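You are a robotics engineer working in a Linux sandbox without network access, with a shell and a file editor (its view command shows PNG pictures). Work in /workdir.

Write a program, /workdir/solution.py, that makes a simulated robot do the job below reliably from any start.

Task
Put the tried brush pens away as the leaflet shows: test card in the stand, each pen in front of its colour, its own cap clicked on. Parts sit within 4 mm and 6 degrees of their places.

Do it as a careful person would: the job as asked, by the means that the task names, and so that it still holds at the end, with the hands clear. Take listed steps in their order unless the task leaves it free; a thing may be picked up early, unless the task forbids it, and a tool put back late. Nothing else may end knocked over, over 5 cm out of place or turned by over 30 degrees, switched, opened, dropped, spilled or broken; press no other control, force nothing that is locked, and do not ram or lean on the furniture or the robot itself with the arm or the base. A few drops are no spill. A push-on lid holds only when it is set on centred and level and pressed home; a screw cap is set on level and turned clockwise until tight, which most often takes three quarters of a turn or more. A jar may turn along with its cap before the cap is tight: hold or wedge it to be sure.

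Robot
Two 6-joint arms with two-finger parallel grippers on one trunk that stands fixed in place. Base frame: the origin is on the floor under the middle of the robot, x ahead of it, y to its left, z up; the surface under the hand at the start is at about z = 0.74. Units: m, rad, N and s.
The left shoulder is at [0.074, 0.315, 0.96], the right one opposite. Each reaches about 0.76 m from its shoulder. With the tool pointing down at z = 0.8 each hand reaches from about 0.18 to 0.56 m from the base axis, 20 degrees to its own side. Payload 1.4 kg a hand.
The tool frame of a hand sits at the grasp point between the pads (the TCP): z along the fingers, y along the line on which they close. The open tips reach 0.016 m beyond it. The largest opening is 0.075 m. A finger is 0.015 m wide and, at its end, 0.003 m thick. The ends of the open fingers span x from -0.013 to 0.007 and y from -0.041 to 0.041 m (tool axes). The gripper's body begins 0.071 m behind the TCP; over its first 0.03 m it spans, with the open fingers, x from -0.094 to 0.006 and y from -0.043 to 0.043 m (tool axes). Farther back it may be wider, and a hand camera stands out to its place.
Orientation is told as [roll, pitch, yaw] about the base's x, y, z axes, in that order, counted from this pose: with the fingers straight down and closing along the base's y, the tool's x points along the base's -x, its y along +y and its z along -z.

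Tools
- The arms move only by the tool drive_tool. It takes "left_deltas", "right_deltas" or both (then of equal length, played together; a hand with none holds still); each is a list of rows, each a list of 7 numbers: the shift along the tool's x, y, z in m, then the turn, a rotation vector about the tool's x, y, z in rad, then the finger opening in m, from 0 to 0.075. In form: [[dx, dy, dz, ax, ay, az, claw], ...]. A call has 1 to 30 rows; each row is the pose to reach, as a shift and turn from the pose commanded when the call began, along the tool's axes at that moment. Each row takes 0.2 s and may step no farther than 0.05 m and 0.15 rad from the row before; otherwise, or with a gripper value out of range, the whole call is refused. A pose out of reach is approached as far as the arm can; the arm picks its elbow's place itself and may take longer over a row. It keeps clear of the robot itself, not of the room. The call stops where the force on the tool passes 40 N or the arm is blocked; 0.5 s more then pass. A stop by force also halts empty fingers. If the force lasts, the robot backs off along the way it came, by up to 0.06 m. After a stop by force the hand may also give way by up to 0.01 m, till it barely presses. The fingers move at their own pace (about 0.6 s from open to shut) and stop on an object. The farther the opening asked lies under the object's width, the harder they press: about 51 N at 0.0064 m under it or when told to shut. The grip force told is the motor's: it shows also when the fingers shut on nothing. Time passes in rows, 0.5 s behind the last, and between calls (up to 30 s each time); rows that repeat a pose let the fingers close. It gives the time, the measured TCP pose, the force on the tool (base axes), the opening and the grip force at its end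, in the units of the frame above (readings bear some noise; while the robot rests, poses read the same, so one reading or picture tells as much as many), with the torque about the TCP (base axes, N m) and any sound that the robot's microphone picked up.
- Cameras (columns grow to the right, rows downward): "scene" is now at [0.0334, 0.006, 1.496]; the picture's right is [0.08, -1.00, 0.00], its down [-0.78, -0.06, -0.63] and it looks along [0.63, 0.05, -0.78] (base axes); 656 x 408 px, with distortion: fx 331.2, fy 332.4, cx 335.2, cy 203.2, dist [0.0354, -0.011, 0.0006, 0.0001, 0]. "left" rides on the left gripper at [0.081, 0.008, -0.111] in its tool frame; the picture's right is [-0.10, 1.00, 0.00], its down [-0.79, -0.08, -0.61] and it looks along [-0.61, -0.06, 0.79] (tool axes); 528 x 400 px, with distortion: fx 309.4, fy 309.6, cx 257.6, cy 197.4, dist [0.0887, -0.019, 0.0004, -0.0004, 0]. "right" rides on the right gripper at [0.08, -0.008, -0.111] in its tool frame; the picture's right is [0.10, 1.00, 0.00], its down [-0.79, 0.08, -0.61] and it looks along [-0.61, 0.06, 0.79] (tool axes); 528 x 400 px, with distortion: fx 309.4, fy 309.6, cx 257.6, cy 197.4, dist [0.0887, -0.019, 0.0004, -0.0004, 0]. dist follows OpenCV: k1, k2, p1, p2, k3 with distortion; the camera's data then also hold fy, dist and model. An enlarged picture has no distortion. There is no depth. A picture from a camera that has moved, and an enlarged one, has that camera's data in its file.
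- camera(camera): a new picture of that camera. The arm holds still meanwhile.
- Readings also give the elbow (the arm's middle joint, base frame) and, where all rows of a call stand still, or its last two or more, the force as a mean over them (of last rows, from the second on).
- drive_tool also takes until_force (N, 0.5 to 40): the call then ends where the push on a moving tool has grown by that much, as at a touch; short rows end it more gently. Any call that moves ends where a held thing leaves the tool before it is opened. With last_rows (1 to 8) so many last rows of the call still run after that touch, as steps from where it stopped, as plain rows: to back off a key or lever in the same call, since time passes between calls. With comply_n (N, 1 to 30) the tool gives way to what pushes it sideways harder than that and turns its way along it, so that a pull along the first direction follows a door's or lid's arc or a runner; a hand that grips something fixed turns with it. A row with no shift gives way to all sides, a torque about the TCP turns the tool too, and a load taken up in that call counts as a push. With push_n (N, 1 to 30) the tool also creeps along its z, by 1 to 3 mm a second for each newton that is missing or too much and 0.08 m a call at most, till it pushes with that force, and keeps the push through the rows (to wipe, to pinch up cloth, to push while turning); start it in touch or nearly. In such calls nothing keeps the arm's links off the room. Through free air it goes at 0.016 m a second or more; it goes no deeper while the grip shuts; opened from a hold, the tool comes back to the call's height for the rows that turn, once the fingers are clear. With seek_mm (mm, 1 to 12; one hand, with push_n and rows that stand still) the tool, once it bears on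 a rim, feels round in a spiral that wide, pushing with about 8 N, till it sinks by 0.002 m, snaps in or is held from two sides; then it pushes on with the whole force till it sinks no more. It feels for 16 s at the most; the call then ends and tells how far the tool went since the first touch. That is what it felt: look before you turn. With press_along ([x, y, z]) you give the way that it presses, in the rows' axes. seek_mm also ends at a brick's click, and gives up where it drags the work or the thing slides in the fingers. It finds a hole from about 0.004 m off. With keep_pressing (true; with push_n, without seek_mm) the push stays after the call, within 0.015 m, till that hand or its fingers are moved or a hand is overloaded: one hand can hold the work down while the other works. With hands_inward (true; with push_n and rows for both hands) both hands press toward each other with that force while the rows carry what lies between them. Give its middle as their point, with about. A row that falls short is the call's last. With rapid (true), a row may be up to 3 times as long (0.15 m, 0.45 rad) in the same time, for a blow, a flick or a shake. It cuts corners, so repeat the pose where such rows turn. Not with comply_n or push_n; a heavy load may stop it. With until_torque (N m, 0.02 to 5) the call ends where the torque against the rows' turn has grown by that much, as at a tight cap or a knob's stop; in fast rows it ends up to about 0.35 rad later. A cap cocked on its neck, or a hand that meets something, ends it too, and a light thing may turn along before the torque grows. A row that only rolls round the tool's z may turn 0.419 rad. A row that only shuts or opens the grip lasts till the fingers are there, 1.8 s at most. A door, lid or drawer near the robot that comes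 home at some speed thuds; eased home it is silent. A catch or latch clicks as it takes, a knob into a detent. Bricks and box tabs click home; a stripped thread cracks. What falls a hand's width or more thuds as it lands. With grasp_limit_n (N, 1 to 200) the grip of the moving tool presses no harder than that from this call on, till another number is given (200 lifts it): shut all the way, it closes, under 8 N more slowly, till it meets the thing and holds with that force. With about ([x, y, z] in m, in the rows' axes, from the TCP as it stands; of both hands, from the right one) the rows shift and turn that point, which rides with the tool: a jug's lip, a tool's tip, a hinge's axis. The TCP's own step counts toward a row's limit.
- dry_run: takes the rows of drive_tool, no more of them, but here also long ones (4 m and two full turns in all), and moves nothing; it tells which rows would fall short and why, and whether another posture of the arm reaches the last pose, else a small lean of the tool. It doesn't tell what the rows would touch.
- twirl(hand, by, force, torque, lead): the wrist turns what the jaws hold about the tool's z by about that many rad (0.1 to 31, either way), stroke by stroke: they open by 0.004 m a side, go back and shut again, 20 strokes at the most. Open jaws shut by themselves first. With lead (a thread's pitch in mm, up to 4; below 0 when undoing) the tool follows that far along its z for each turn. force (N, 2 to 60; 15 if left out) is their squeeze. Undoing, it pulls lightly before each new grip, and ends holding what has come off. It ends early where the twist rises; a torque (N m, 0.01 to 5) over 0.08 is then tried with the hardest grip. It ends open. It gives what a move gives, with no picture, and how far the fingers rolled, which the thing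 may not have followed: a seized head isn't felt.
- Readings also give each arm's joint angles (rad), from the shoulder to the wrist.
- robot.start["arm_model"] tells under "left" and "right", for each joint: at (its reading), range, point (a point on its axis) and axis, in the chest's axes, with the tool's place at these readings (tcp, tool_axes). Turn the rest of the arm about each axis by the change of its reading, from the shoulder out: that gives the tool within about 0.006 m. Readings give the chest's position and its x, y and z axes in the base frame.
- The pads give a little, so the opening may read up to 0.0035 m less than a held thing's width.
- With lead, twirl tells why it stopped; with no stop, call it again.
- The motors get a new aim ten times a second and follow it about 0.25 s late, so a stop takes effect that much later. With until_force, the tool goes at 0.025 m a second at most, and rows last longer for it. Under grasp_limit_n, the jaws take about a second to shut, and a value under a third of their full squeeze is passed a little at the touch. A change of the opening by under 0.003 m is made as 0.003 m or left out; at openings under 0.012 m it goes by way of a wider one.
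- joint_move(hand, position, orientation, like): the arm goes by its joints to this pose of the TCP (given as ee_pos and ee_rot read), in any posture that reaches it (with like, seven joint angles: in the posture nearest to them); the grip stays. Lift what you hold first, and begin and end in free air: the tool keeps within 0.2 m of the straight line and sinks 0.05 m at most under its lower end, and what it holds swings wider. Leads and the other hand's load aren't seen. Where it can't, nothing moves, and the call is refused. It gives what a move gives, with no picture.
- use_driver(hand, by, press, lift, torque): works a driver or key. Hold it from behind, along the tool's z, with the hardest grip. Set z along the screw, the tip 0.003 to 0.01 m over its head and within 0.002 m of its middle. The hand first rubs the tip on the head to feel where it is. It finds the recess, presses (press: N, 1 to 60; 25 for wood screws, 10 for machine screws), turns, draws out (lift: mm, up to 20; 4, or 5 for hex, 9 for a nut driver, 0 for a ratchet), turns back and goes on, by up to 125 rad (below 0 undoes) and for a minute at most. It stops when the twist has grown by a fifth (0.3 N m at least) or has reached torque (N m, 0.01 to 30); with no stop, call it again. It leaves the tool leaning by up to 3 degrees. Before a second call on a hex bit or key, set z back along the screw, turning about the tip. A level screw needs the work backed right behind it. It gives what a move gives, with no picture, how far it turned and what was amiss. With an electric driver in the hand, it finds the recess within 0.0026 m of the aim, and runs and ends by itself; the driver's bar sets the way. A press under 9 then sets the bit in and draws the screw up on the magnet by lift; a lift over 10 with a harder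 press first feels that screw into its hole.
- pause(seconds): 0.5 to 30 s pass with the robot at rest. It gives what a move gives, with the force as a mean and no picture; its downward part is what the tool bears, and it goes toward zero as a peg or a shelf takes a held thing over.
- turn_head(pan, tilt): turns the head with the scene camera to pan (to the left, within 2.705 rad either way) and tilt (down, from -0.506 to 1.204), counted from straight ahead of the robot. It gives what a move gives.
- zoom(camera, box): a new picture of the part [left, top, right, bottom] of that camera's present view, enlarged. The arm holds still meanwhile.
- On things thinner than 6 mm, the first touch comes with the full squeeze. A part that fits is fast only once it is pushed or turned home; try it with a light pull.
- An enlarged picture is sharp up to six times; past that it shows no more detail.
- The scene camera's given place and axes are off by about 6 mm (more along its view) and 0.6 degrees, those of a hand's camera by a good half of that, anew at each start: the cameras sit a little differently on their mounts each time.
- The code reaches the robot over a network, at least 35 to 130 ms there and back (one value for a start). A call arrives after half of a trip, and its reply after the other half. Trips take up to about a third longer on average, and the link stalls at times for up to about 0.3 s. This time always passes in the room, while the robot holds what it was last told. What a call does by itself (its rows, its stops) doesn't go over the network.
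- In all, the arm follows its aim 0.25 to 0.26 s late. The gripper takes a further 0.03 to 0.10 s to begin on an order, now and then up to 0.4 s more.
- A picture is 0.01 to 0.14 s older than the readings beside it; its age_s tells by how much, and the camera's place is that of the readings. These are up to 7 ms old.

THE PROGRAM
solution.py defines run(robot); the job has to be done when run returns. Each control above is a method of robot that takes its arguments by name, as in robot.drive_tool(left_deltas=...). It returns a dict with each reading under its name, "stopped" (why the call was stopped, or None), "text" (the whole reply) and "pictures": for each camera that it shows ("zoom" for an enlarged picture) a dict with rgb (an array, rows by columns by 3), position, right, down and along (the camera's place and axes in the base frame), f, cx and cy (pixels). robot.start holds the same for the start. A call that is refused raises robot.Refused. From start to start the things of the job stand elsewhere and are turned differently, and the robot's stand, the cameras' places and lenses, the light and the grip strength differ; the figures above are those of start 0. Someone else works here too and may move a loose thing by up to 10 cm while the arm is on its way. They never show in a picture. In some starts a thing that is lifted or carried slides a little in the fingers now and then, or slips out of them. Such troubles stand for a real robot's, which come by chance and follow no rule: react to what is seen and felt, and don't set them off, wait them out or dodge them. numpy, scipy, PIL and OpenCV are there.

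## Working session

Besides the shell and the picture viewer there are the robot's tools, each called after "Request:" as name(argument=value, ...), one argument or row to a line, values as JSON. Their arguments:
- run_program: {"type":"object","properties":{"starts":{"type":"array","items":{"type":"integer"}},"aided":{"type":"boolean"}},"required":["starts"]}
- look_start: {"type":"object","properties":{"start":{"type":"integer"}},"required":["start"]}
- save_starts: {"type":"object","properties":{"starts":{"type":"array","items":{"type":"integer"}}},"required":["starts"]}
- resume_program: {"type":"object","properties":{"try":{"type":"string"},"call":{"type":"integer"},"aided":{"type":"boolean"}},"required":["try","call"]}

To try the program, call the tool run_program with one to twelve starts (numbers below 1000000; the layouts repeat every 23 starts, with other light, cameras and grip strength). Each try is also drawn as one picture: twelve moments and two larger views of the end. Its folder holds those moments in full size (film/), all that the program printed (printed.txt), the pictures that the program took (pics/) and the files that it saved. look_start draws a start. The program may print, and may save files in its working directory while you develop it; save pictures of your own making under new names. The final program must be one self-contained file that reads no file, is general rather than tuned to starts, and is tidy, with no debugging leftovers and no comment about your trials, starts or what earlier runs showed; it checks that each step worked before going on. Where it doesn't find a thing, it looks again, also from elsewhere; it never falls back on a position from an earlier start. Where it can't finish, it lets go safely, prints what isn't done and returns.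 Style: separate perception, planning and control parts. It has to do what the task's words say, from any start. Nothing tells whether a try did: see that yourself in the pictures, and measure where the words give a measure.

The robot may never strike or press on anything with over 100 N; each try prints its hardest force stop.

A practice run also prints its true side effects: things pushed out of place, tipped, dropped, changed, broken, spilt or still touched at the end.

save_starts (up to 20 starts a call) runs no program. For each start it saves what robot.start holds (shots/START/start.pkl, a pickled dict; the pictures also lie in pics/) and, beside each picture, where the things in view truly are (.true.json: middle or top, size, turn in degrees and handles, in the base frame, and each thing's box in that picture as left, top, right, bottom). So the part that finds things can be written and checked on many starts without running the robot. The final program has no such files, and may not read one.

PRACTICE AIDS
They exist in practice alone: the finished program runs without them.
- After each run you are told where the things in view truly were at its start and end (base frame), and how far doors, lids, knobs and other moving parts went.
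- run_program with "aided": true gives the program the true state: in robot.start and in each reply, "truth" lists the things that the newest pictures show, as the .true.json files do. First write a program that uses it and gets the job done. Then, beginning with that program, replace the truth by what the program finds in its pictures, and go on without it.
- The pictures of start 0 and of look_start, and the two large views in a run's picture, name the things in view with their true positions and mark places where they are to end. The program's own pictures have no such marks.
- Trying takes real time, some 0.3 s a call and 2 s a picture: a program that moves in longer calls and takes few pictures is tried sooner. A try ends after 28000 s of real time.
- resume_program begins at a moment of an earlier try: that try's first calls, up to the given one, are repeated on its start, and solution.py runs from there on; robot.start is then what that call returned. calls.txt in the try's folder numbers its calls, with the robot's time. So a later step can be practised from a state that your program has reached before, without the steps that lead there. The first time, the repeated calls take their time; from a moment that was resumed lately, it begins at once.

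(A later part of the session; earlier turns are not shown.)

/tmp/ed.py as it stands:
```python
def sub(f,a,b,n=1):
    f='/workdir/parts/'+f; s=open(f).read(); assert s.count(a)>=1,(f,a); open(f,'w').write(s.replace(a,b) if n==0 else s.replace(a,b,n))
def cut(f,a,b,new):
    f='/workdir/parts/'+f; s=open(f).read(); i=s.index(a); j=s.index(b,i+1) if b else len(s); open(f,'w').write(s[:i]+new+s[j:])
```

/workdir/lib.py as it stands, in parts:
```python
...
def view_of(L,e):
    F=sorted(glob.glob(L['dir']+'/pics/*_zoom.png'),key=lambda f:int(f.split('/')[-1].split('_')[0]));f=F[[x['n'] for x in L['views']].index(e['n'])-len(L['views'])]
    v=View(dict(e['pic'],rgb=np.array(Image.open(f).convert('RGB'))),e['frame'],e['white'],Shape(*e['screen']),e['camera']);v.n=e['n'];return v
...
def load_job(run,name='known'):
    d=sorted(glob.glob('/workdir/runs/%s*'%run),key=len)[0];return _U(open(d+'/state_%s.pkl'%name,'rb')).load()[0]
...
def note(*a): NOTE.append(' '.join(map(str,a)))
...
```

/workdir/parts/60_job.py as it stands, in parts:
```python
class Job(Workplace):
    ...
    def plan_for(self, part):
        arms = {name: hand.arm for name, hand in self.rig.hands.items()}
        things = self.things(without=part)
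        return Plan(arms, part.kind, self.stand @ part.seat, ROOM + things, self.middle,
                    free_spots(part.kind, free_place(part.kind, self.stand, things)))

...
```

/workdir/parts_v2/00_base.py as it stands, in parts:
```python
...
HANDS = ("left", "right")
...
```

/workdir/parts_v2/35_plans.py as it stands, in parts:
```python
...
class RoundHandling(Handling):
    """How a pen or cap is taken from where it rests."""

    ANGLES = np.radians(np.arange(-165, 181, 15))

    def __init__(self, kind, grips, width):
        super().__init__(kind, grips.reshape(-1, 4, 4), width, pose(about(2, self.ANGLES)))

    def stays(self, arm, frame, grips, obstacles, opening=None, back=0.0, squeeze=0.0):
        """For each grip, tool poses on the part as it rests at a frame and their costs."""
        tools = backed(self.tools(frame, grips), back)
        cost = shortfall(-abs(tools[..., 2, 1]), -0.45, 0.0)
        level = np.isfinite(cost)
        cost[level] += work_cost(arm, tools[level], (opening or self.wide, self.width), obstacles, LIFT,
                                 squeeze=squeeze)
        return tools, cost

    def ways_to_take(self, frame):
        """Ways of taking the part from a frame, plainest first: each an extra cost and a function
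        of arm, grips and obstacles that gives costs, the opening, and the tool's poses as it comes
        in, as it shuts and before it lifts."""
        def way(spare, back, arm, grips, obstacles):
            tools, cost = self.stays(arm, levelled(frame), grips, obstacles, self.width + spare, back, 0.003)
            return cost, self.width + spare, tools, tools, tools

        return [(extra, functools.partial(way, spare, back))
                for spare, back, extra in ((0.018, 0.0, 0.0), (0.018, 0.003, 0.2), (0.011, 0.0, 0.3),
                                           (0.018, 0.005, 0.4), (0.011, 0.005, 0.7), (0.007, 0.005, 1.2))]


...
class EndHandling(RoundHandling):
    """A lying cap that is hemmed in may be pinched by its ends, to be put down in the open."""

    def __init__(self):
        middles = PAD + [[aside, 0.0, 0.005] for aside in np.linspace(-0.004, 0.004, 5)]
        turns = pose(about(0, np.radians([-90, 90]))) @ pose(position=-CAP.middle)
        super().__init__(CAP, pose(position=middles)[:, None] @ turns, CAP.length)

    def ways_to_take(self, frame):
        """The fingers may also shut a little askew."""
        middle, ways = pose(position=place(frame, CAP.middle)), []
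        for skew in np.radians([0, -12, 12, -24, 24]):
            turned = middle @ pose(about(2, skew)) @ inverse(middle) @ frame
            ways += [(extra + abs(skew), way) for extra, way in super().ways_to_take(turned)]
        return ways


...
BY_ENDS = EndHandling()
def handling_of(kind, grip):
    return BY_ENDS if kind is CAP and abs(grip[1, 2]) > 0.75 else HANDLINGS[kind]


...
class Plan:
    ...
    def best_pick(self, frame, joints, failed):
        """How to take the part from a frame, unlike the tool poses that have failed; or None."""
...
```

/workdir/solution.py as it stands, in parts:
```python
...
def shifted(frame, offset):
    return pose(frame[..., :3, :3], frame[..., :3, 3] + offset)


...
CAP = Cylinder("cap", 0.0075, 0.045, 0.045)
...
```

```bash
cd /workdir && cat > a.py <<'EOF'
from lib import *
for run,n,k in (('033_start6901','605',1),('033_start6901','645',1),('033_start6904','540',5)):
    job=load_job(run,n); cap=job.caps[k]; plan=job.plan_for(cap); J={n:job.rig.hands[n].joints for n in HANDS}
    w=plan.best_pick(cap.frame,J,[]); print(run,n,w and (w.cost,w.hand),'spots',plan.spot_values.min(), 'failed',len(cap.failed_picks))
    g=load_job(run,n)
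    for line in open('runs/%s/notes.txt'%run):
        m=int(line.split()[0][1:]) if line.startswith('#') else 0
        if int(n)<=m<=int(n)+8: print('   ',line.strip()[:110])
EOF
OMP_NUM_THREADS=1 python3 a.py
```

```text
033_start6901 605 (np.float64(9.912265937544682), 'right') spots 1.8609945692808167 failed 0
    #605 1100s seek orange cap 1.90 err[-1  2  0] tilt 93.4/90
    #605 1100s state 605
    #612 1115s   seen True (array([ 1.9, -1.2, -2. ]), 'err[1 1 0] tilt 90.4/90')
    #612 1115s SETBACK no way to take the orange cap
    #612 1115s DONE orange cap False ([0.599, -0.091, 0.748], 90)
033_start6901 645 None spots 1.8607577499833212 failed 0
    #645 1162s seek orange cap 1.87 err[-1  2 -2] tilt 90.8/90
    #645 1162s state 645
    #649 1170s SETBACK no way to take the orange cap
    #649 1170s DONE orange cap False ([0.599, -0.091, 0.748], 90)
    #650 1170s stand [-0. -0.  0.]
033_start6904 540 (np.float64(8.336667665868607), 'left') spots 1.5156250104773807 failed 0
    #540 993s seek purple cap 1.77 err[-1 -1  1] tilt 89.5/90
    #540 993s state 540
    #547 1011s   seen True (array([ 2.8, -0.4, -0.2]), 'err[ 2 -1  0] tilt 90.4/90')
    #547 1011s SETBACK no way to take the purple cap
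    #547 1011s DONE purple cap False ([0.5, -0.029, 0.747], 90)
```

```bash
cd /workdir && cat > p.py <<'EOF'
from ed import *
f='35_plans.py'
sub(f,'''    """How a pen or cap is taken from where it rests."""

    ANGLES = np.radians(np.arange(-165, 181, 15))
''','''    """How a pen or cap is taken from where it rests; the fingers may brush past things by the squeeze."""

    ANGLES = np.radians(np.arange(-165, 181, 15))
    SQUEEZE = 0.003
''')
sub(f,"self.width + spare, back, 0.003)","self.width + spare, back, self.SQUEEZE)")
sub(f,'''to be put down in the open."""

''','''to be put down in the open."""

    SQUEEZE = 0.005

''')
EOF
python3 p.py; cat > a.py <<'EOF'
from lib import *
for run,n,k,d in (('033_start6901','605',1,[1.9,-1.2,-2]),('033_start6901','645',1,[0,0,0]),('033_start6904','540',5,[2.8,-.4,-.2])):
    job=load_job(run,n); cap=job.caps[k]; plan=job.plan_for(cap); J={n:job.rig.hands[n].joints for n in HANDS}
    w=plan.best_pick(shifted(cap.frame,np.array(d)/1000),J,[]); print(run,n,w and ('%.1f'%w.cost,w.hand,handling_of(CAP,w.grip) is BY_ENDS))
EOF
OMP_NUM_THREADS=1 python3 a.py; ./build.sh final && python3 names.py && rm -rf parts_v2 && cp -r parts parts_v2 && cp solution.py final_v2.py; grep -c "note(\|#D" solution.py
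```

```text
033_start6901 605 ('11.7', 'right', True)
033_start6901 645 ('10.4', 'right', True)
033_start6904 540 ('10.0', 'left', True)
undefined []
unused ['_', '__add__', 'run']
unknown attrs set()
long []
0
```

Request:
run_program(
  starts=[9204,11504,13804,16104,9201,9203,9206,9207,9211,9215,9220,9221],
  aided=false,
)

```text
start 9204: the program ran to its end; ended at 1211 s after 652 calls; force stops 0; side effects: none; picture: runs/034_start9204/film.png
truly, at the start (base frame, m): pen test card middle [0.72, -0.322, 0.808], turned -103.0 degrees; red brush pen middle [0.525, 0.34, 0.76], turned -105.0 degrees; orange brush pen middle [0.484, 0.185, 0.76], turned -105.0 degrees; yellow brush pen middle [0.504, 0.263, 0.76], turned -105.0 degrees; green brush pen middle [0.535, 0.379, 0.76], turned -105.0 degrees; blue brush pen middle [0.494, 0.224, 0.76], turned -105.0 degrees; purple brush pen middle [0.515, 0.301, 0.76], turned -105.0 degrees; red pen cap middle [0.431, -0.242, 0.755], turned 97.0 degrees; orange pen cap middle [0.468, -0.179, 0.77], turned -89.0 degrees; yellow pen cap middle [0.419, -0.196, 0.756], turned 116.0 degrees; green pen cap middle [0.468, -0.229, 0.77], turned -89.0 degrees; blue pen cap middle [0.417, -0.13, 0.77], turned -89.0 degrees; purple pen cap middle [0.476, -0.112, 0.755], turned 17.0 degrees; notched pen rest middle [0.492, 0.287, 0.749], turned -105.0 degrees; pink pen stand middle [0.55, -0.02, 0.76], turned -90.0 degrees; wooden peg board middle [0.443, -0.18, 0.75], turned -89.0 degrees
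truly, at the end (base frame, m): pen test card middle [0.577, -0.021, 0.813], turned -90.0 degrees; red brush pen middle [0.532, 0.085, 0.817], turned -154.0 degrees; orange brush pen middle [0.532, 0.043, 0.817], turned -169.0 degrees; yellow brush pen middle [0.532, 0.001, 0.817], turned -142.0 degrees; green brush pen middle [0.532, -0.041, 0.817], turned 175.0 degrees; blue brush pen middle [0.531, -0.083, 0.817], turned -169.0 degrees; purple brush pen middle [0.532, -0.125, 0.817], turned -93.0 degrees; red pen cap middle [0.532, 0.085, 0.87], turned -28.0 degrees; orange pen cap middle [0.532, 0.043, 0.87], turned -104.0 degrees; yellow pen cap middle [0.532, 0.001, 0.87], turned 174.0 degrees; green pen cap middle [0.532, -0.041, 0.87], turned 61.0 degrees; blue pen cap middle [0.531, -0.083, 0.87], turned 165.0 degrees; purple pen cap middle [0.532, -0.125, 0.87], turned -58.0 degrees

start 11504: the program ran to its end; ended at 1331 s after 709 calls; force stops 0; side effects: none; picture: runs/034_start11504/film.png
truly, at the start (base frame, m): pen test card middle [0.719, -0.323, 0.808], turned -103.0 degrees; red brush pen middle [0.525, 0.34, 0.76], turned -105.0 degrees; orange brush pen middle [0.484, 0.185, 0.76], turned -105.0 degrees; yellow brush pen middle [0.504, 0.263, 0.76], turned -105.0 degrees; green brush pen middle [0.535, 0.379, 0.76], turned -105.0 degrees; blue brush pen middle [0.494, 0.224, 0.76], turned -105.0 degrees; purple brush pen middle [0.515, 0.301, 0.76], turned -105.0 degrees; red pen cap middle [0.43, -0.242, 0.755], turned 97.0 degrees; orange pen cap middle [0.468, -0.179, 0.77], turned -89.0 degrees; yellow pen cap middle [0.419, -0.196, 0.756], turned 116.0 degrees; green pen cap middle [0.468, -0.229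, 0.77], turned -89.0 degrees; blue pen cap middle [0.417, -0.13, 0.77], turned -89.0 degrees; purple pen cap middle [0.476, -0.112, 0.755], turned 17.0 degrees; notched pen rest middle [0.492, 0.286, 0.749], turned -105.0 degrees; pink pen stand middle [0.55, -0.02, 0.76], turned -90.0 degrees; wooden peg board middle [0.443, -0.18, 0.75], turned -89.0 degrees
truly, at the end (base frame, m): pen test card middle [0.577, -0.021, 0.813], turned -90.0 degrees; red brush pen middle [0.532, 0.085, 0.817], turned -146.0 degrees; orange brush pen middle [0.532, 0.043, 0.817], turned -169.0 degrees; yellow brush pen middle [0.532, 0.001, 0.817], turned -169.0 degrees; green brush pen middle [0.532, -0.041, 0.817], turned -152.0 degrees; blue brush pen middle [0.532, -0.083, 0.817], turned 172.0 degrees; purple brush pen middle [0.532, -0.125, 0.817], turned -80.0 degrees; red pen cap middle [0.532, 0.085, 0.87], turned -16.0 degrees; orange pen cap middle [0.532, 0.043, 0.87], turned -104.0 degrees; yellow pen cap middle [0.532, 0.001, 0.87], turned 142.0 degrees; green pen cap middle [0.532, -0.041, 0.87], turned -134.0 degrees; blue pen cap middle [0.532, -0.083, 0.87], turned 165.0 degrees; purple pen cap middle [0.532, -0.125, 0.87], turned -70.0 degrees; notched pen rest middle [0.493, 0.29, 0.749], turned -105.0 degrees

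start 13804: the program ran to its end; ended at 1175 s after 659 calls; force stops 0; side effects: none; picture: runs/034_start13804/film.png
truly, at the start (base frame, m): pen test card middle [0.72, -0.322, 0.808], turned -103.0 degrees; red brush pen middle [0.525, 0.34, 0.76], turned -105.0 degrees; orange brush pen middle [0.484, 0.185, 0.76], turned -105.0 degrees; yellow brush pen middle [0.504, 0.263, 0.76], turned -105.0 degrees; green brush pen middle [0.535, 0.379, 0.76], turned -105.0 degrees; blue brush pen middle [0.494, 0.224, 0.76], turned -105.0 degrees; purple brush pen middle [0.515, 0.301, 0.76], turned -105.0 degrees; red pen cap middle [0.431, -0.242, 0.755], turned 97.0 degrees; orange pen cap middle [0.468, -0.179, 0.77], turned -89.0 degrees; yellow pen cap middle [0.419, -0.196, 0.756], turned 116.0 degrees; green pen cap middle [0.468, -0.229, 0.77], turned -89.0 degrees; blue pen cap middle [0.417, -0.13, 0.77], turned -89.0 degrees; purple pen cap middle [0.476, -0.112, 0.755], turned 17.0 degrees; notched pen rest middle [0.492, 0.287, 0.749], turned -105.0 degrees; wooden peg board middle [0.443, -0.18, 0.75], turned -89.0 degrees
truly, at the end (base frame, m): pen test card middle [0.578, -0.02, 0.813], turned -90.0 degrees; red brush pen middle [0.532, 0.085, 0.817], turned -139.0 degrees; orange brush pen middle [0.532, 0.043, 0.817], turned 172.0 degrees; yellow brush pen middle [0.532, 0.002, 0.817], turned -169.0 degrees; green brush pen middle [0.532, -0.041, 0.817], turned -155.0 degrees; blue brush pen middle [0.532, -0.083, 0.817], turned -169.0 degrees; purple brush pen middle [0.532, -0.124, 0.817], turned -79.0 degrees; red pen cap middle [0.532, 0.085, 0.87], turned 15.0 degrees; orange pen cap middle [0.532, 0.043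, 0.87], turned -104.0 degrees; yellow pen cap middle [0.532, 0.002, 0.87], turned 160.0 degrees; green pen cap middle [0.532, -0.041, 0.87], turned -134.0 degrees; blue pen cap middle [0.532, -0.083, 0.87], turned -105.0 degrees; purple pen cap middle [0.532, -0.124, 0.87], turned -54.0 degrees

start 16104: the program ran to its end; ended at 1450 s after 823 calls; force stops 0; side effects: none; picture: runs/034_start16104/film.png
truly, at the start (base frame, m): pen test card middle [0.72, -0.322, 0.808], turned -103.0 degrees; red brush pen middle [0.525, 0.34, 0.76], turned -105.0 degrees; orange brush pen middle [0.484, 0.185, 0.76], turned -105.0 degrees; yellow brush pen middle [0.504, 0.263, 0.76], turned -105.0 degrees; green brush pen middle [0.535, 0.379, 0.76], turned -105.0 degrees; blue brush pen middle [0.494, 0.224, 0.76], turned -105.0 degrees; purple brush pen middle [0.515, 0.301, 0.76], turned -105.0 degrees; red pen cap middle [0.431, -0.242, 0.755], turned 97.0 degrees; orange pen cap middle [0.468, -0.179, 0.77], turned -89.0 degrees; yellow pen cap middle [0.419, -0.196, 0.756], turned 116.0 degrees; green pen cap middle [0.468, -0.229, 0.77], turned -89.0 degrees; blue pen cap middle [0.417, -0.13, 0.77], turned -89.0 degrees; purple pen cap middle [0.476, -0.112, 0.755], turned 17.0 degrees; notched pen rest middle [0.492, 0.287, 0.749], turned -105.0 degrees; wooden peg board middle [0.443, -0.18, 0.75], turned -89.0 degrees
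truly, at the end (base frame, m): pen test card middle [0.578, -0.02, 0.813], turned -90.0 degrees; red brush pen middle [0.531, 0.085, 0.817], turned 168.0 degrees; orange brush pen middle [0.531, 0.043, 0.817], turned -169.0 degrees; yellow brush pen middle [0.531, 0.001, 0.817], turned -154.0 degrees; green brush pen middle [0.531, -0.041, 0.817], turned -15.0 degrees; blue brush pen middle [0.532, -0.082, 0.817], turned -169.0 degrees; purple brush pen middle [0.532, -0.125, 0.817], turned -103.0 degrees; red pen cap middle [0.531, 0.085, 0.87], turned 16.0 degrees; orange pen cap middle [0.531, 0.043, 0.87], turned -103.0 degrees; yellow pen cap middle [0.531, 0.001, 0.87], turned 166.0 degrees; green pen cap middle [0.531, -0.041, 0.87], turned -134.0 degrees; blue pen cap middle [0.532, -0.082, 0.87], turned -105.0 degrees; purple pen cap middle [0.532, -0.125, 0.87], turned -55.0 degrees

start 9201: the program ran to its end; ended at 1423 s after 749 calls; force stops 0; side effects: none; picture: runs/034_start9201/film.png
truly, at the start (base frame, m): pen test card middle [0.689, -0.364, 0.808], turned -80.0 degrees; red brush pen middle [0.534, 0.358, 0.76], turned -81.0 degrees; orange brush pen middle [0.559, 0.2, 0.76], turned -81.0 degrees; yellow brush pen middle [0.546, 0.279, 0.76], turned -81.0 degrees; green brush pen middle [0.527, 0.397, 0.76], turned -81.0 degrees; blue brush pen middle [0.553, 0.239, 0.76], turned -81.0 degrees; purple brush pen middle [0.54, 0.318, 0.76], turned -81.0 degrees; red pen cap middle [0.42, -0.228, 0.77], turned -94.0 degrees; orange pen cap middle [0.455, -0.182, 0.756], turned -124.0 degrees; yellow pen cap middle [0.424, -0.178, 0.77], turned -94.0 degrees; green pen cap middle [0.459, -0.225, 0.756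], turned 33.0 degrees; blue pen cap middle [0.409, -0.124, 0.756], turned 157.0 degrees; purple pen cap middle [0.468, -0.147, 0.756], turned -157.0 degrees; notched pen rest middle [0.526, 0.296, 0.749], turned -81.0 degrees; wooden peg board middle [0.449, -0.18, 0.75], turned -94.0 degrees
truly, at the end (base frame, m): pen test card middle [0.676, -0.02, 0.813], turned -90.0 degrees; red brush pen middle [0.632, 0.085, 0.817], turned -137.0 degrees; orange brush pen middle [0.632, 0.043, 0.817], turned -150.0 degrees; yellow brush pen middle [0.632, 0.002, 0.817], turned -169.0 degrees; green brush pen middle [0.633, -0.041, 0.817], turned -153.0 degrees; blue brush pen middle [0.632, -0.083, 0.817], turned -154.0 degrees; purple brush pen middle [0.633, -0.124, 0.817], turned -169.0 degrees; red pen cap middle [0.632, 0.085, 0.87], turned -80.0 degrees; orange pen cap middle [0.632, 0.043, 0.87], turned -25.0 degrees; yellow pen cap middle [0.632, 0.002, 0.87], turned -155.0 degrees; green pen cap middle [0.633, -0.041, 0.87], turned 31.0 degrees; blue pen cap middle [0.632, -0.083, 0.87], turned 161.0 degrees; purple pen cap middle [0.633, -0.124, 0.87], turned 60.0 degrees

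start 9203: the program ran to its end; ended at 1467 s after 843 calls; force stops 0; side effects: none; picture: runs/034_start9203/film.png
truly, at the start (base frame, m): pen test card middle [0.743, -0.272, 0.808], turned -62.0 degrees; red brush pen middle [0.539, 0.331, 0.76], turned -102.0 degrees; orange brush pen middle [0.507, 0.175, 0.76], turned -102.0 degrees; yellow brush pen middle [0.523, 0.253, 0.76], turned -102.0 degrees; green brush pen middle [0.547, 0.371, 0.76], turned -102.0 degrees; blue brush pen middle [0.515, 0.214, 0.76], turned -102.0 degrees; purple brush pen middle [0.531, 0.292, 0.76], turned -102.0 degrees; red pen cap middle [0.417, -0.206, 0.77], turned -87.0 degrees; orange pen cap middle [0.464, -0.153, 0.77], turned -87.0 degrees; yellow pen cap middle [0.414, -0.156, 0.77], turned -87.0 degrees; green pen cap middle [0.452, -0.227, 0.755], turned -129.0 degrees; blue pen cap middle [0.411, -0.106, 0.77], turned -87.0 degrees; purple pen cap middle [0.461, -0.104, 0.77], turned -87.0 degrees; notched pen rest middle [0.51, 0.276, 0.749], turned -102.0 degrees; wooden peg board middle [0.439, -0.155, 0.75], turned -87.0 degrees
truly, at the end (base frame, m): pen test card middle [0.679, 0.03, 0.813], turned -90.0 degrees; red brush pen middle [0.632, 0.135, 0.817], turned -155.0 degrees; orange brush pen middle [0.632, 0.094, 0.817], turned -139.0 degrees; yellow brush pen middle [0.632, 0.051, 0.817], turned -152.0 degrees; green brush pen middle [0.632, 0.009, 0.817], turned -148.0 degrees; blue brush pen middle [0.632, -0.032, 0.817], turned -155.0 degrees; purple brush pen middle [0.631, -0.075, 0.817], turned -169.0 degrees; red pen cap middle [0.632, 0.135, 0.87], turned -88.0 degrees; orange pen cap middle [0.632,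 0.094, 0.87], turned -32.0 degrees; yellow pen cap middle [0.632, 0.051, 0.87], turned -31.0 degrees; green pen cap middle [0.632, 0.009, 0.87], turned -120.0 degrees; blue pen cap middle [0.632, -0.032, 0.87], turned -25.0 degrees; purple pen cap middle [0.631, -0.075, 0.87], turned -144.0 degrees

start 9206: the program ran to its end; ended at 1508 s after 794 calls; force stops 0; side effects: none; picture: runs/034_start9206/film.png
truly, at the start (base frame, m): pen test card middle [0.776, -0.126, 0.808], turned -63.0 degrees; red brush pen middle [0.57, 0.463, 0.76], turned -119.0 degrees; orange brush pen middle [0.493, 0.323, 0.76], turned -119.0 degrees; yellow brush pen middle [0.532, 0.393, 0.76], turned -119.0 degrees; green brush pen middle [0.59, 0.498, 0.76], turned -119.0 degrees; blue brush pen middle [0.512, 0.358, 0.76], turned -119.0 degrees; purple brush pen middle [0.551, 0.428, 0.76], turned -119.0 degrees; red pen cap middle [0.584, -0.192, 0.748], turned -42.0 degrees; orange pen cap middle [0.46, -0.026, 0.77], turned -96.0 degrees; yellow pen cap middle [0.41, -0.021, 0.77], turned -96.0 degrees; green pen cap middle [0.455, -0.075, 0.77], turned -96.0 degrees; blue pen cap middle [0.386, 0.061, 0.748], turned 113.0 degrees; purple pen cap middle [0.465, 0.024, 0.77], turned -96.0 degrees; wooden peg board middle [0.435, -0.023, 0.75], turned -96.0 degrees; pink pen stand middle [0.6, 0.13, 0.76], turned -90.0 degrees; notched pen rest middle [0.526, 0.419, 0.749], turned -119.0 degrees
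truly, at the end (base frame, m): pen test card middle [0.628, 0.13, 0.813], turned -90.0 degrees; red brush pen middle [0.581, 0.235, 0.817], turned -125.0 degrees; orange brush pen middle [0.581, 0.194, 0.817], turned -167.0 degrees; yellow brush pen middle [0.581, 0.151, 0.817], turned -151.0 degrees; green brush pen middle [0.581, 0.109, 0.817], turned -166.0 degrees; blue brush pen middle [0.582, 0.068, 0.817], turned -170.0 degrees; purple brush pen middle [0.581, 0.025, 0.817], turned -153.0 degrees; red pen cap middle [0.581, 0.235, 0.87], turned 120.0 degrees; orange pen cap middle [0.581, 0.194, 0.87], turned 39.0 degrees; yellow pen cap middle [0.581, 0.151, 0.87], turned -20.0 degrees; green pen cap middle [0.581, 0.109, 0.87], turned -51.0 degrees; blue pen cap middle [0.582, 0.068, 0.87], turned -128.0 degrees; purple pen cap middle [0.581, 0.025, 0.87], turned -65.0 degrees; notched pen rest middle [0.527, 0.422, 0.749], turned -119.0 degrees

start 9207: the program ran to its end; ended at 1241 s after 679 calls; force stops 0; side effects: none; picture: runs/034_start9207/film.png
truly, at the start (base frame, m): pen test card middle [0.62, -0.354, 0.808], turned -109.0 degrees; red brush pen middle [0.493, 0.3, 0.76], turned -70.0 degrees; orange brush pen middle [0.549, 0.15, 0.76], turned -70.0 degrees; yellow brush pen middle [0.521, 0.225, 0.76], turned -70.0 degrees; green brush pen middle [0.48, 0.338, 0.76], turned -70.0 degrees; blue brush pen middle [0.535, 0.188, 0.76], turned -70.0 degrees; purple brush pen middle [0.507, 0.263, 0.76], turned -70.0 degrees; red pen cap middle [0.37, -0.273, 0.756], turned -133.0 degrees; orange pen cap middle [0.447, -0.219, 0.77], turned -103.0 degrees; yellow pen cap middle [0.398, -0.208, 0.77], turned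 -103.0 degrees; green pen cap middle [0.488, -0.394, 0.748], turned -161.0 degrees; blue pen cap middle [0.409, -0.159, 0.77], turned -103.0 degrees; purple pen cap middle [0.458, -0.17, 0.77], turned -103.0 degrees; wooden peg board middle [0.423, -0.214, 0.75], turned -103.0 degrees; pink pen stand middle [0.55, -0.07, 0.76], turned -90.0 degrees; wooden card rest middle [0.618, -0.354, 0.751], turned -109.0 degrees
truly, at the end (base frame, m): pen test card middle [0.58, -0.07, 0.813], turned -90.0 degrees; red brush pen middle [0.533, 0.035, 0.817], turned -169.0 degrees; orange brush pen middle [0.532, -0.007, 0.817], turned -153.0 degrees; yellow brush pen middle [0.532, -0.049, 0.817], turned 169.0 degrees; green brush pen middle [0.532, -0.09, 0.817], turned -169.0 degrees; blue brush pen middle [0.532, -0.133, 0.817], turned 174.0 degrees; purple brush pen middle [0.532, -0.175, 0.817], turned 176.0 degrees; red pen cap middle [0.533, 0.035, 0.87], turned -15.0 degrees; orange pen cap middle [0.532, -0.007, 0.87], turned 153.0 degrees; yellow pen cap middle [0.532, -0.049, 0.87], turned -177.0 degrees; green pen cap middle [0.532, -0.09, 0.87], turned -17.0 degrees; blue pen cap middle [0.532, -0.133, 0.87], turned 108.0 degrees; purple pen cap middle [0.532, -0.175, 0.87], turned 153.0 degrees

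start 9211: the program ran to its end; ended at 1216 s after 667 calls; force stops 0; side effects: none; picture: runs/034_start9211/film.png
truly, at the start (base frame, m): pen test card middle [0.664, -0.269, 0.808], turned -115.0 degrees; red brush pen middle [0.486, 0.41, 0.76], turned -63.0 degrees; yellow brush pen middle [0.522, 0.339, 0.76], turned -63.0 degrees; green brush pen middle [0.467, 0.446, 0.76], turned -63.0 degrees; blue brush pen middle [0.541, 0.304, 0.76], turned -63.0 degrees; purple brush pen middle [0.504, 0.375, 0.76], turned -63.0 degrees; red pen cap middle [0.44, -0.295, 0.77], turned -95.0 degrees; orange pen cap middle [0.495, -0.25, 0.77], turned -95.0 degrees; yellow pen cap middle [0.445, -0.246, 0.77], turned -95.0 degrees; green pen cap middle [0.5, -0.313, 0.755], turned 83.0 degrees; blue pen cap middle [0.458, -0.206, 0.756], turned 149.0 degrees; purple pen cap middle [0.499, -0.2, 0.77], turned -95.0 degrees; pink pen stand middle [0.6, 0.03, 0.76], turned -90.0 degrees; wooden peg board middle [0.47, -0.248, 0.75], turned -95.0 degrees; notched pen rest middle [0.497, 0.349, 0.749], turned -63.0 degrees
truly, at the end (base frame, m): pen test card middle [0.629, 0.029, 0.813], turned -90.0 degrees; red brush pen middle [0.582, 0.135, 0.817], turned -154.0 degrees; orange brush pen middle [0.582, 0.093, 0.817], turned 160.0 degrees; yellow brush pen middle [0.582, 0.051, 0.817], turned -144.0 degrees; green brush pen middle [0.582, 0.008, 0.817], turned -64.0 degrees; blue brush pen middle [0.582, -0.033, 0.817], turned -169.0 degrees; purple brush pen middle [0.582, -0.075, 0.817], turned -169.0 degrees; red pen cap middle [0.582, 0.135, 0.87], turned 26.0 degrees; orange pen cap middle [0.582, 0.093, 0.87], turned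 10.0 degrees; yellow pen cap middle [0.582, 0.051, 0.87], turned -127.0 degrees; green pen cap middle [0.582, 0.008, 0.87], turned -167.0 degrees; blue pen cap middle [0.582, -0.033, 0.87], turned 47.0 degrees; purple pen cap middle [0.582, -0.075, 0.87], turned -111.0 degrees; notched pen rest middle [0.5, 0.345, 0.749], turned -63.0 degrees

start 9215: the program ran to its end; ended at 1279 s after 689 calls; force stops 0; side effects: none; picture: runs/034_start9215/film.png
truly, at the start (base frame, m): pen test card middle [0.669, -0.241, 0.808], turned -116.0 degrees; red brush pen middle [0.533, 0.414, 0.76], turned -101.0 degrees; orange brush pen middle [0.503, 0.257, 0.76], turned -101.0 degrees; yellow brush pen middle [0.518, 0.335, 0.76], turned -101.0 degrees; green brush pen middle [0.541, 0.453, 0.76], turned -101.0 degrees; blue brush pen middle [0.51, 0.296, 0.76], turned -101.0 degrees; purple brush pen middle [0.525, 0.375, 0.76], turned -101.0 degrees; red pen cap middle [0.441, -0.22, 0.756], turned 150.0 degrees; orange pen cap middle [0.478, -0.17, 0.77], turned -93.0 degrees; yellow pen cap middle [0.428, -0.167, 0.77], turned -93.0 degrees; green pen cap middle [0.476, -0.22, 0.77], turned -93.0 degrees; blue pen cap middle [0.43, -0.118, 0.77], turned -93.0 degrees; purple pen cap middle [0.562, -0.131, 0.748], turned -8.0 degrees; notched pen rest middle [0.504, 0.358, 0.749], turned -101.0 degrees; pink pen stand middle [0.6, 0.03, 0.76], turned -90.0 degrees; wooden peg board middle [0.453, -0.169, 0.75], turned -93.0 degrees
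truly, at the end (base frame, m): pen test card middle [0.629, 0.031, 0.813], turned -90.0 degrees; red brush pen middle [0.582, 0.135, 0.817], turned 175.0 degrees; orange brush pen middle [0.583, 0.093, 0.817], turned -169.0 degrees; yellow brush pen middle [0.582, 0.051, 0.817], turned -155.0 degrees; green brush pen middle [0.583, 0.009, 0.817], turned -170.0 degrees; blue brush pen middle [0.583, -0.033, 0.817], turned -167.0 degrees; purple brush pen middle [0.582, -0.075, 0.817], turned -170.0 degrees; red pen cap middle [0.582, 0.135, 0.87], turned 74.0 degrees; orange pen cap middle [0.583, 0.093, 0.87], turned 14.0 degrees; yellow pen cap middle [0.582, 0.051, 0.87], turned -108.0 degrees; green pen cap middle [0.583, 0.009, 0.87], turned 175.0 degrees; blue pen cap middle [0.583, -0.033, 0.87], turned 145.0 degrees; purple pen cap middle [0.582, -0.075, 0.87], turned -164.0 degrees; notched pen rest middle [0.505, 0.361, 0.749], turned -101.0 degrees

start 9220: the program ran to its end; ended at 1369 s after 732 calls; force stops 0; side effects: none; picture: runs/034_start9220/film.png
truly, at the start (base frame, m): pen test card middle [0.775, -0.343, 0.808], turned -79.0 degrees; red brush pen middle [0.556, 0.362, 0.76], turned -101.0 degrees; orange brush pen middle [0.525, 0.205, 0.76], turned -101.0 degrees; yellow brush pen middle [0.541, 0.283, 0.76], turned -101.0 degrees; green brush pen middle [0.564, 0.401, 0.76], turned -101.0 degrees; blue brush pen middle [0.533, 0.244, 0.76], turned -101.0 degrees; purple brush pen middle [0.548, 0.322, 0.76], turned -101.0 degrees; red pen cap middle [0.472, -0.273, 0.77], turned -69.0 degrees; orange pen cap middle [0.501, -0.208, 0.77], turned -69.0 degrees; yellow pen cap middle [0.454, -0.227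, 0.77], turned -69.0 degrees; green pen cap middle [0.519, -0.255, 0.77], turned -69.0 degrees; blue pen cap middle [0.454, -0.178, 0.756], turned -97.0 degrees; purple pen cap middle [0.483, -0.162, 0.77], turned -69.0 degrees; notched pen rest middle [0.527, 0.306, 0.749], turned -101.0 degrees; wooden peg board middle [0.478, -0.217, 0.75], turned -69.0 degrees
truly, at the end (base frame, m): pen test card middle [0.676, -0.019, 0.813], turned -90.0 degrees; red brush pen middle [0.632, 0.086, 0.817], turned -139.0 degrees; orange brush pen middle [0.632, 0.043, 0.817], turned -153.0 degrees; yellow brush pen middle [0.633, 0.001, 0.817], turned -169.0 degrees; green brush pen middle [0.633, -0.04, 0.817], turned -124.0 degrees; blue brush pen middle [0.632, -0.082, 0.817], turned -169.0 degrees; purple brush pen middle [0.633, -0.125, 0.817], turned 176.0 degrees; red pen cap middle [0.632, 0.086, 0.87], turned 20.0 degrees; orange pen cap middle [0.632, 0.043, 0.87], turned 6.0 degrees; yellow pen cap middle [0.633, 0.001, 0.87], turned -83.0 degrees; green pen cap middle [0.633, -0.04, 0.87], turned -145.0 degrees; blue pen cap middle [0.632, -0.082, 0.87], turned -22.0 degrees; purple pen cap middle [0.633, -0.125, 0.87], turned -174.0 degrees

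start 9221: the program ran to its end; ended at 1202 s after 666 calls; force stops 0; side effects: none; picture: runs/034_start9221/film.png
truly, at the start (base frame, m): pen test card middle [0.706, -0.283, 0.808], turned -74.0 degrees; red brush pen middle [0.431, 0.276, 0.76], turned -107.0 degrees; orange brush pen middle [0.386, 0.123, 0.76], turned -107.0 degrees; yellow brush pen middle [0.409, 0.199, 0.76], turned -107.0 degrees; green brush pen middle [0.443, 0.315, 0.76], turned -107.0 degrees; blue brush pen middle [0.397, 0.161, 0.76], turned -107.0 degrees; purple brush pen middle [0.42, 0.238, 0.76], turned -107.0 degrees; red pen cap middle [0.497, -0.292, 0.77], turned -103.0 degrees; orange pen cap middle [0.555, -0.237, 0.756], turned 180.0 degrees; yellow pen cap middle [0.508, -0.243, 0.77], turned -103.0 degrees; green pen cap middle [0.545, -0.303, 0.77], turned -103.0 degrees; blue pen cap middle [0.52, -0.195, 0.77], turned -103.0 degrees; purple pen cap middle [0.568, -0.206, 0.77], turned -103.0 degrees; notched pen rest middle [0.397, 0.224, 0.749], turned -107.0 degrees; pink pen stand middle [0.55, 0.03, 0.76], turned -90.0 degrees; wooden peg board middle [0.532, -0.249, 0.75], turned -103.0 degrees
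truly, at the end (base frame, m): pen test card middle [0.579, 0.03, 0.813], turned -90.0 degrees; red brush pen middle [0.532, 0.135, 0.817], turned -170.0 degrees; orange brush pen middle [0.532, 0.093, 0.817], turned 171.0 degrees; yellow brush pen middle [0.532, 0.05, 0.817], turned -169.0 degrees; green brush pen middle [0.533, 0.009, 0.817], turned -146.0 degrees; blue brush pen middle [0.533, -0.033, 0.817], turned -169.0 degrees; purple brush pen middle [0.532, -0.075, 0.817], turned -92.0 degrees; red pen cap middle [0.532, 0.135, 0.87], turned -133.0 degrees; orange pen cap middle [0.532, 0.093, 0.87], turned -44.0 degrees; yellow pen cap middle [0.532, 0.05, 0.87], turned -178.0 degrees; green pen cap middle [0.533, 0.009, 0.87], turned 180.0 degrees; blue pen cap middle [0.533, -0.033, 0.87], turned -134.0 degrees; purple pen cap middle [0.532, -0.075, 0.87], turned -73.0 degrees; notched pen rest middle [0.399, 0.222, 0.749], turned -107.0 degrees
```

```bash
cd /workdir && cmp solution.py runs/034_start9204/solution.py && echo "tested file is on disk"; cat runs/034_*/printed.txt | wc -c; grep -c -i "truth\|pickle\|open(\|note(\|debug\|trial" solution.py; cat > a.py <<'EOF'
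import glob, cv2, numpy as np
tiles=[]
for d in sorted(glob.glob('runs/034_*')):
    f=max(glob.glob(d+'/pics/*_zoom.png'),key=lambda f:int(f.split('/')[-1].split('_')[0]))
    im=cv2.imread(f); im=cv2.resize(im,(330,int(330*im.shape[0]/im.shape[1])),interpolation=cv2.INTER_AREA)
    t=np.zeros((210,330,3),np.uint8); t[:min(210,im.shape[0])]=im[:210]
    cv2.putText(t,d.split('start')[1],(4,16),0,0.55,(0,0,0),2); tiles.append(t)
cv2.imwrite('/tmp/ends.png',np.vstack([np.hstack(tiles[i:i+4]) for i in range(0,12,4)]))
EOF
python3 a.py
```

```text
tested file is on disk
0
0
```

View /tmp/ends.png

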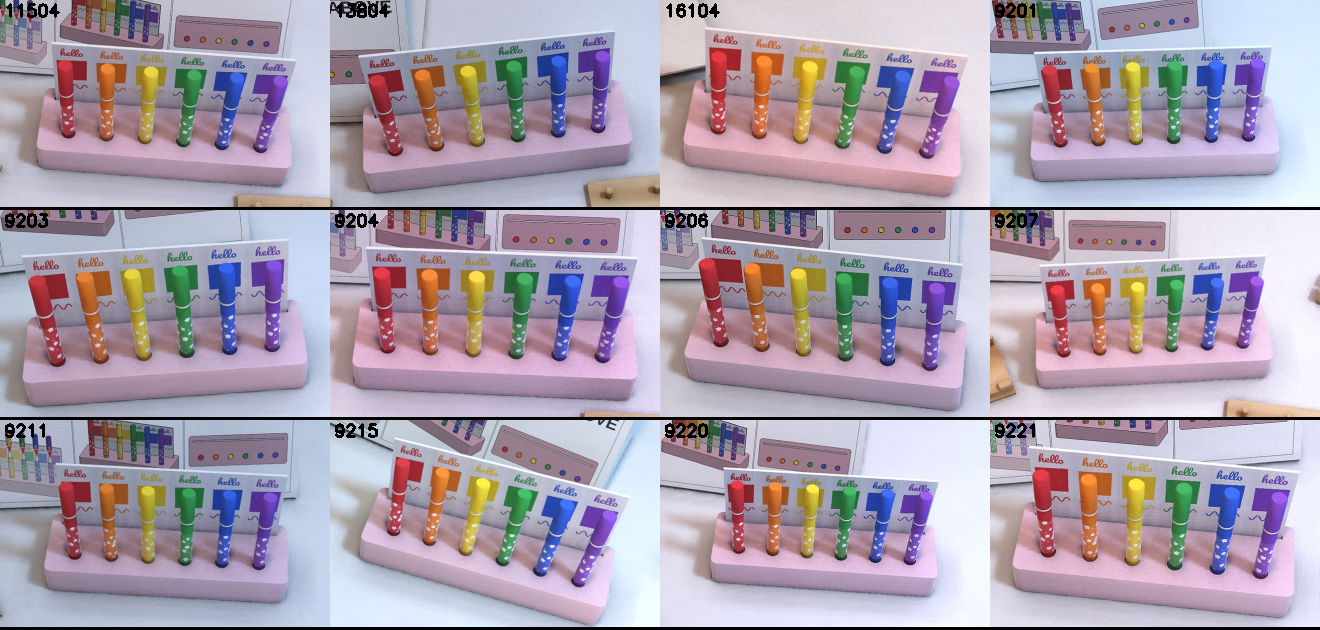

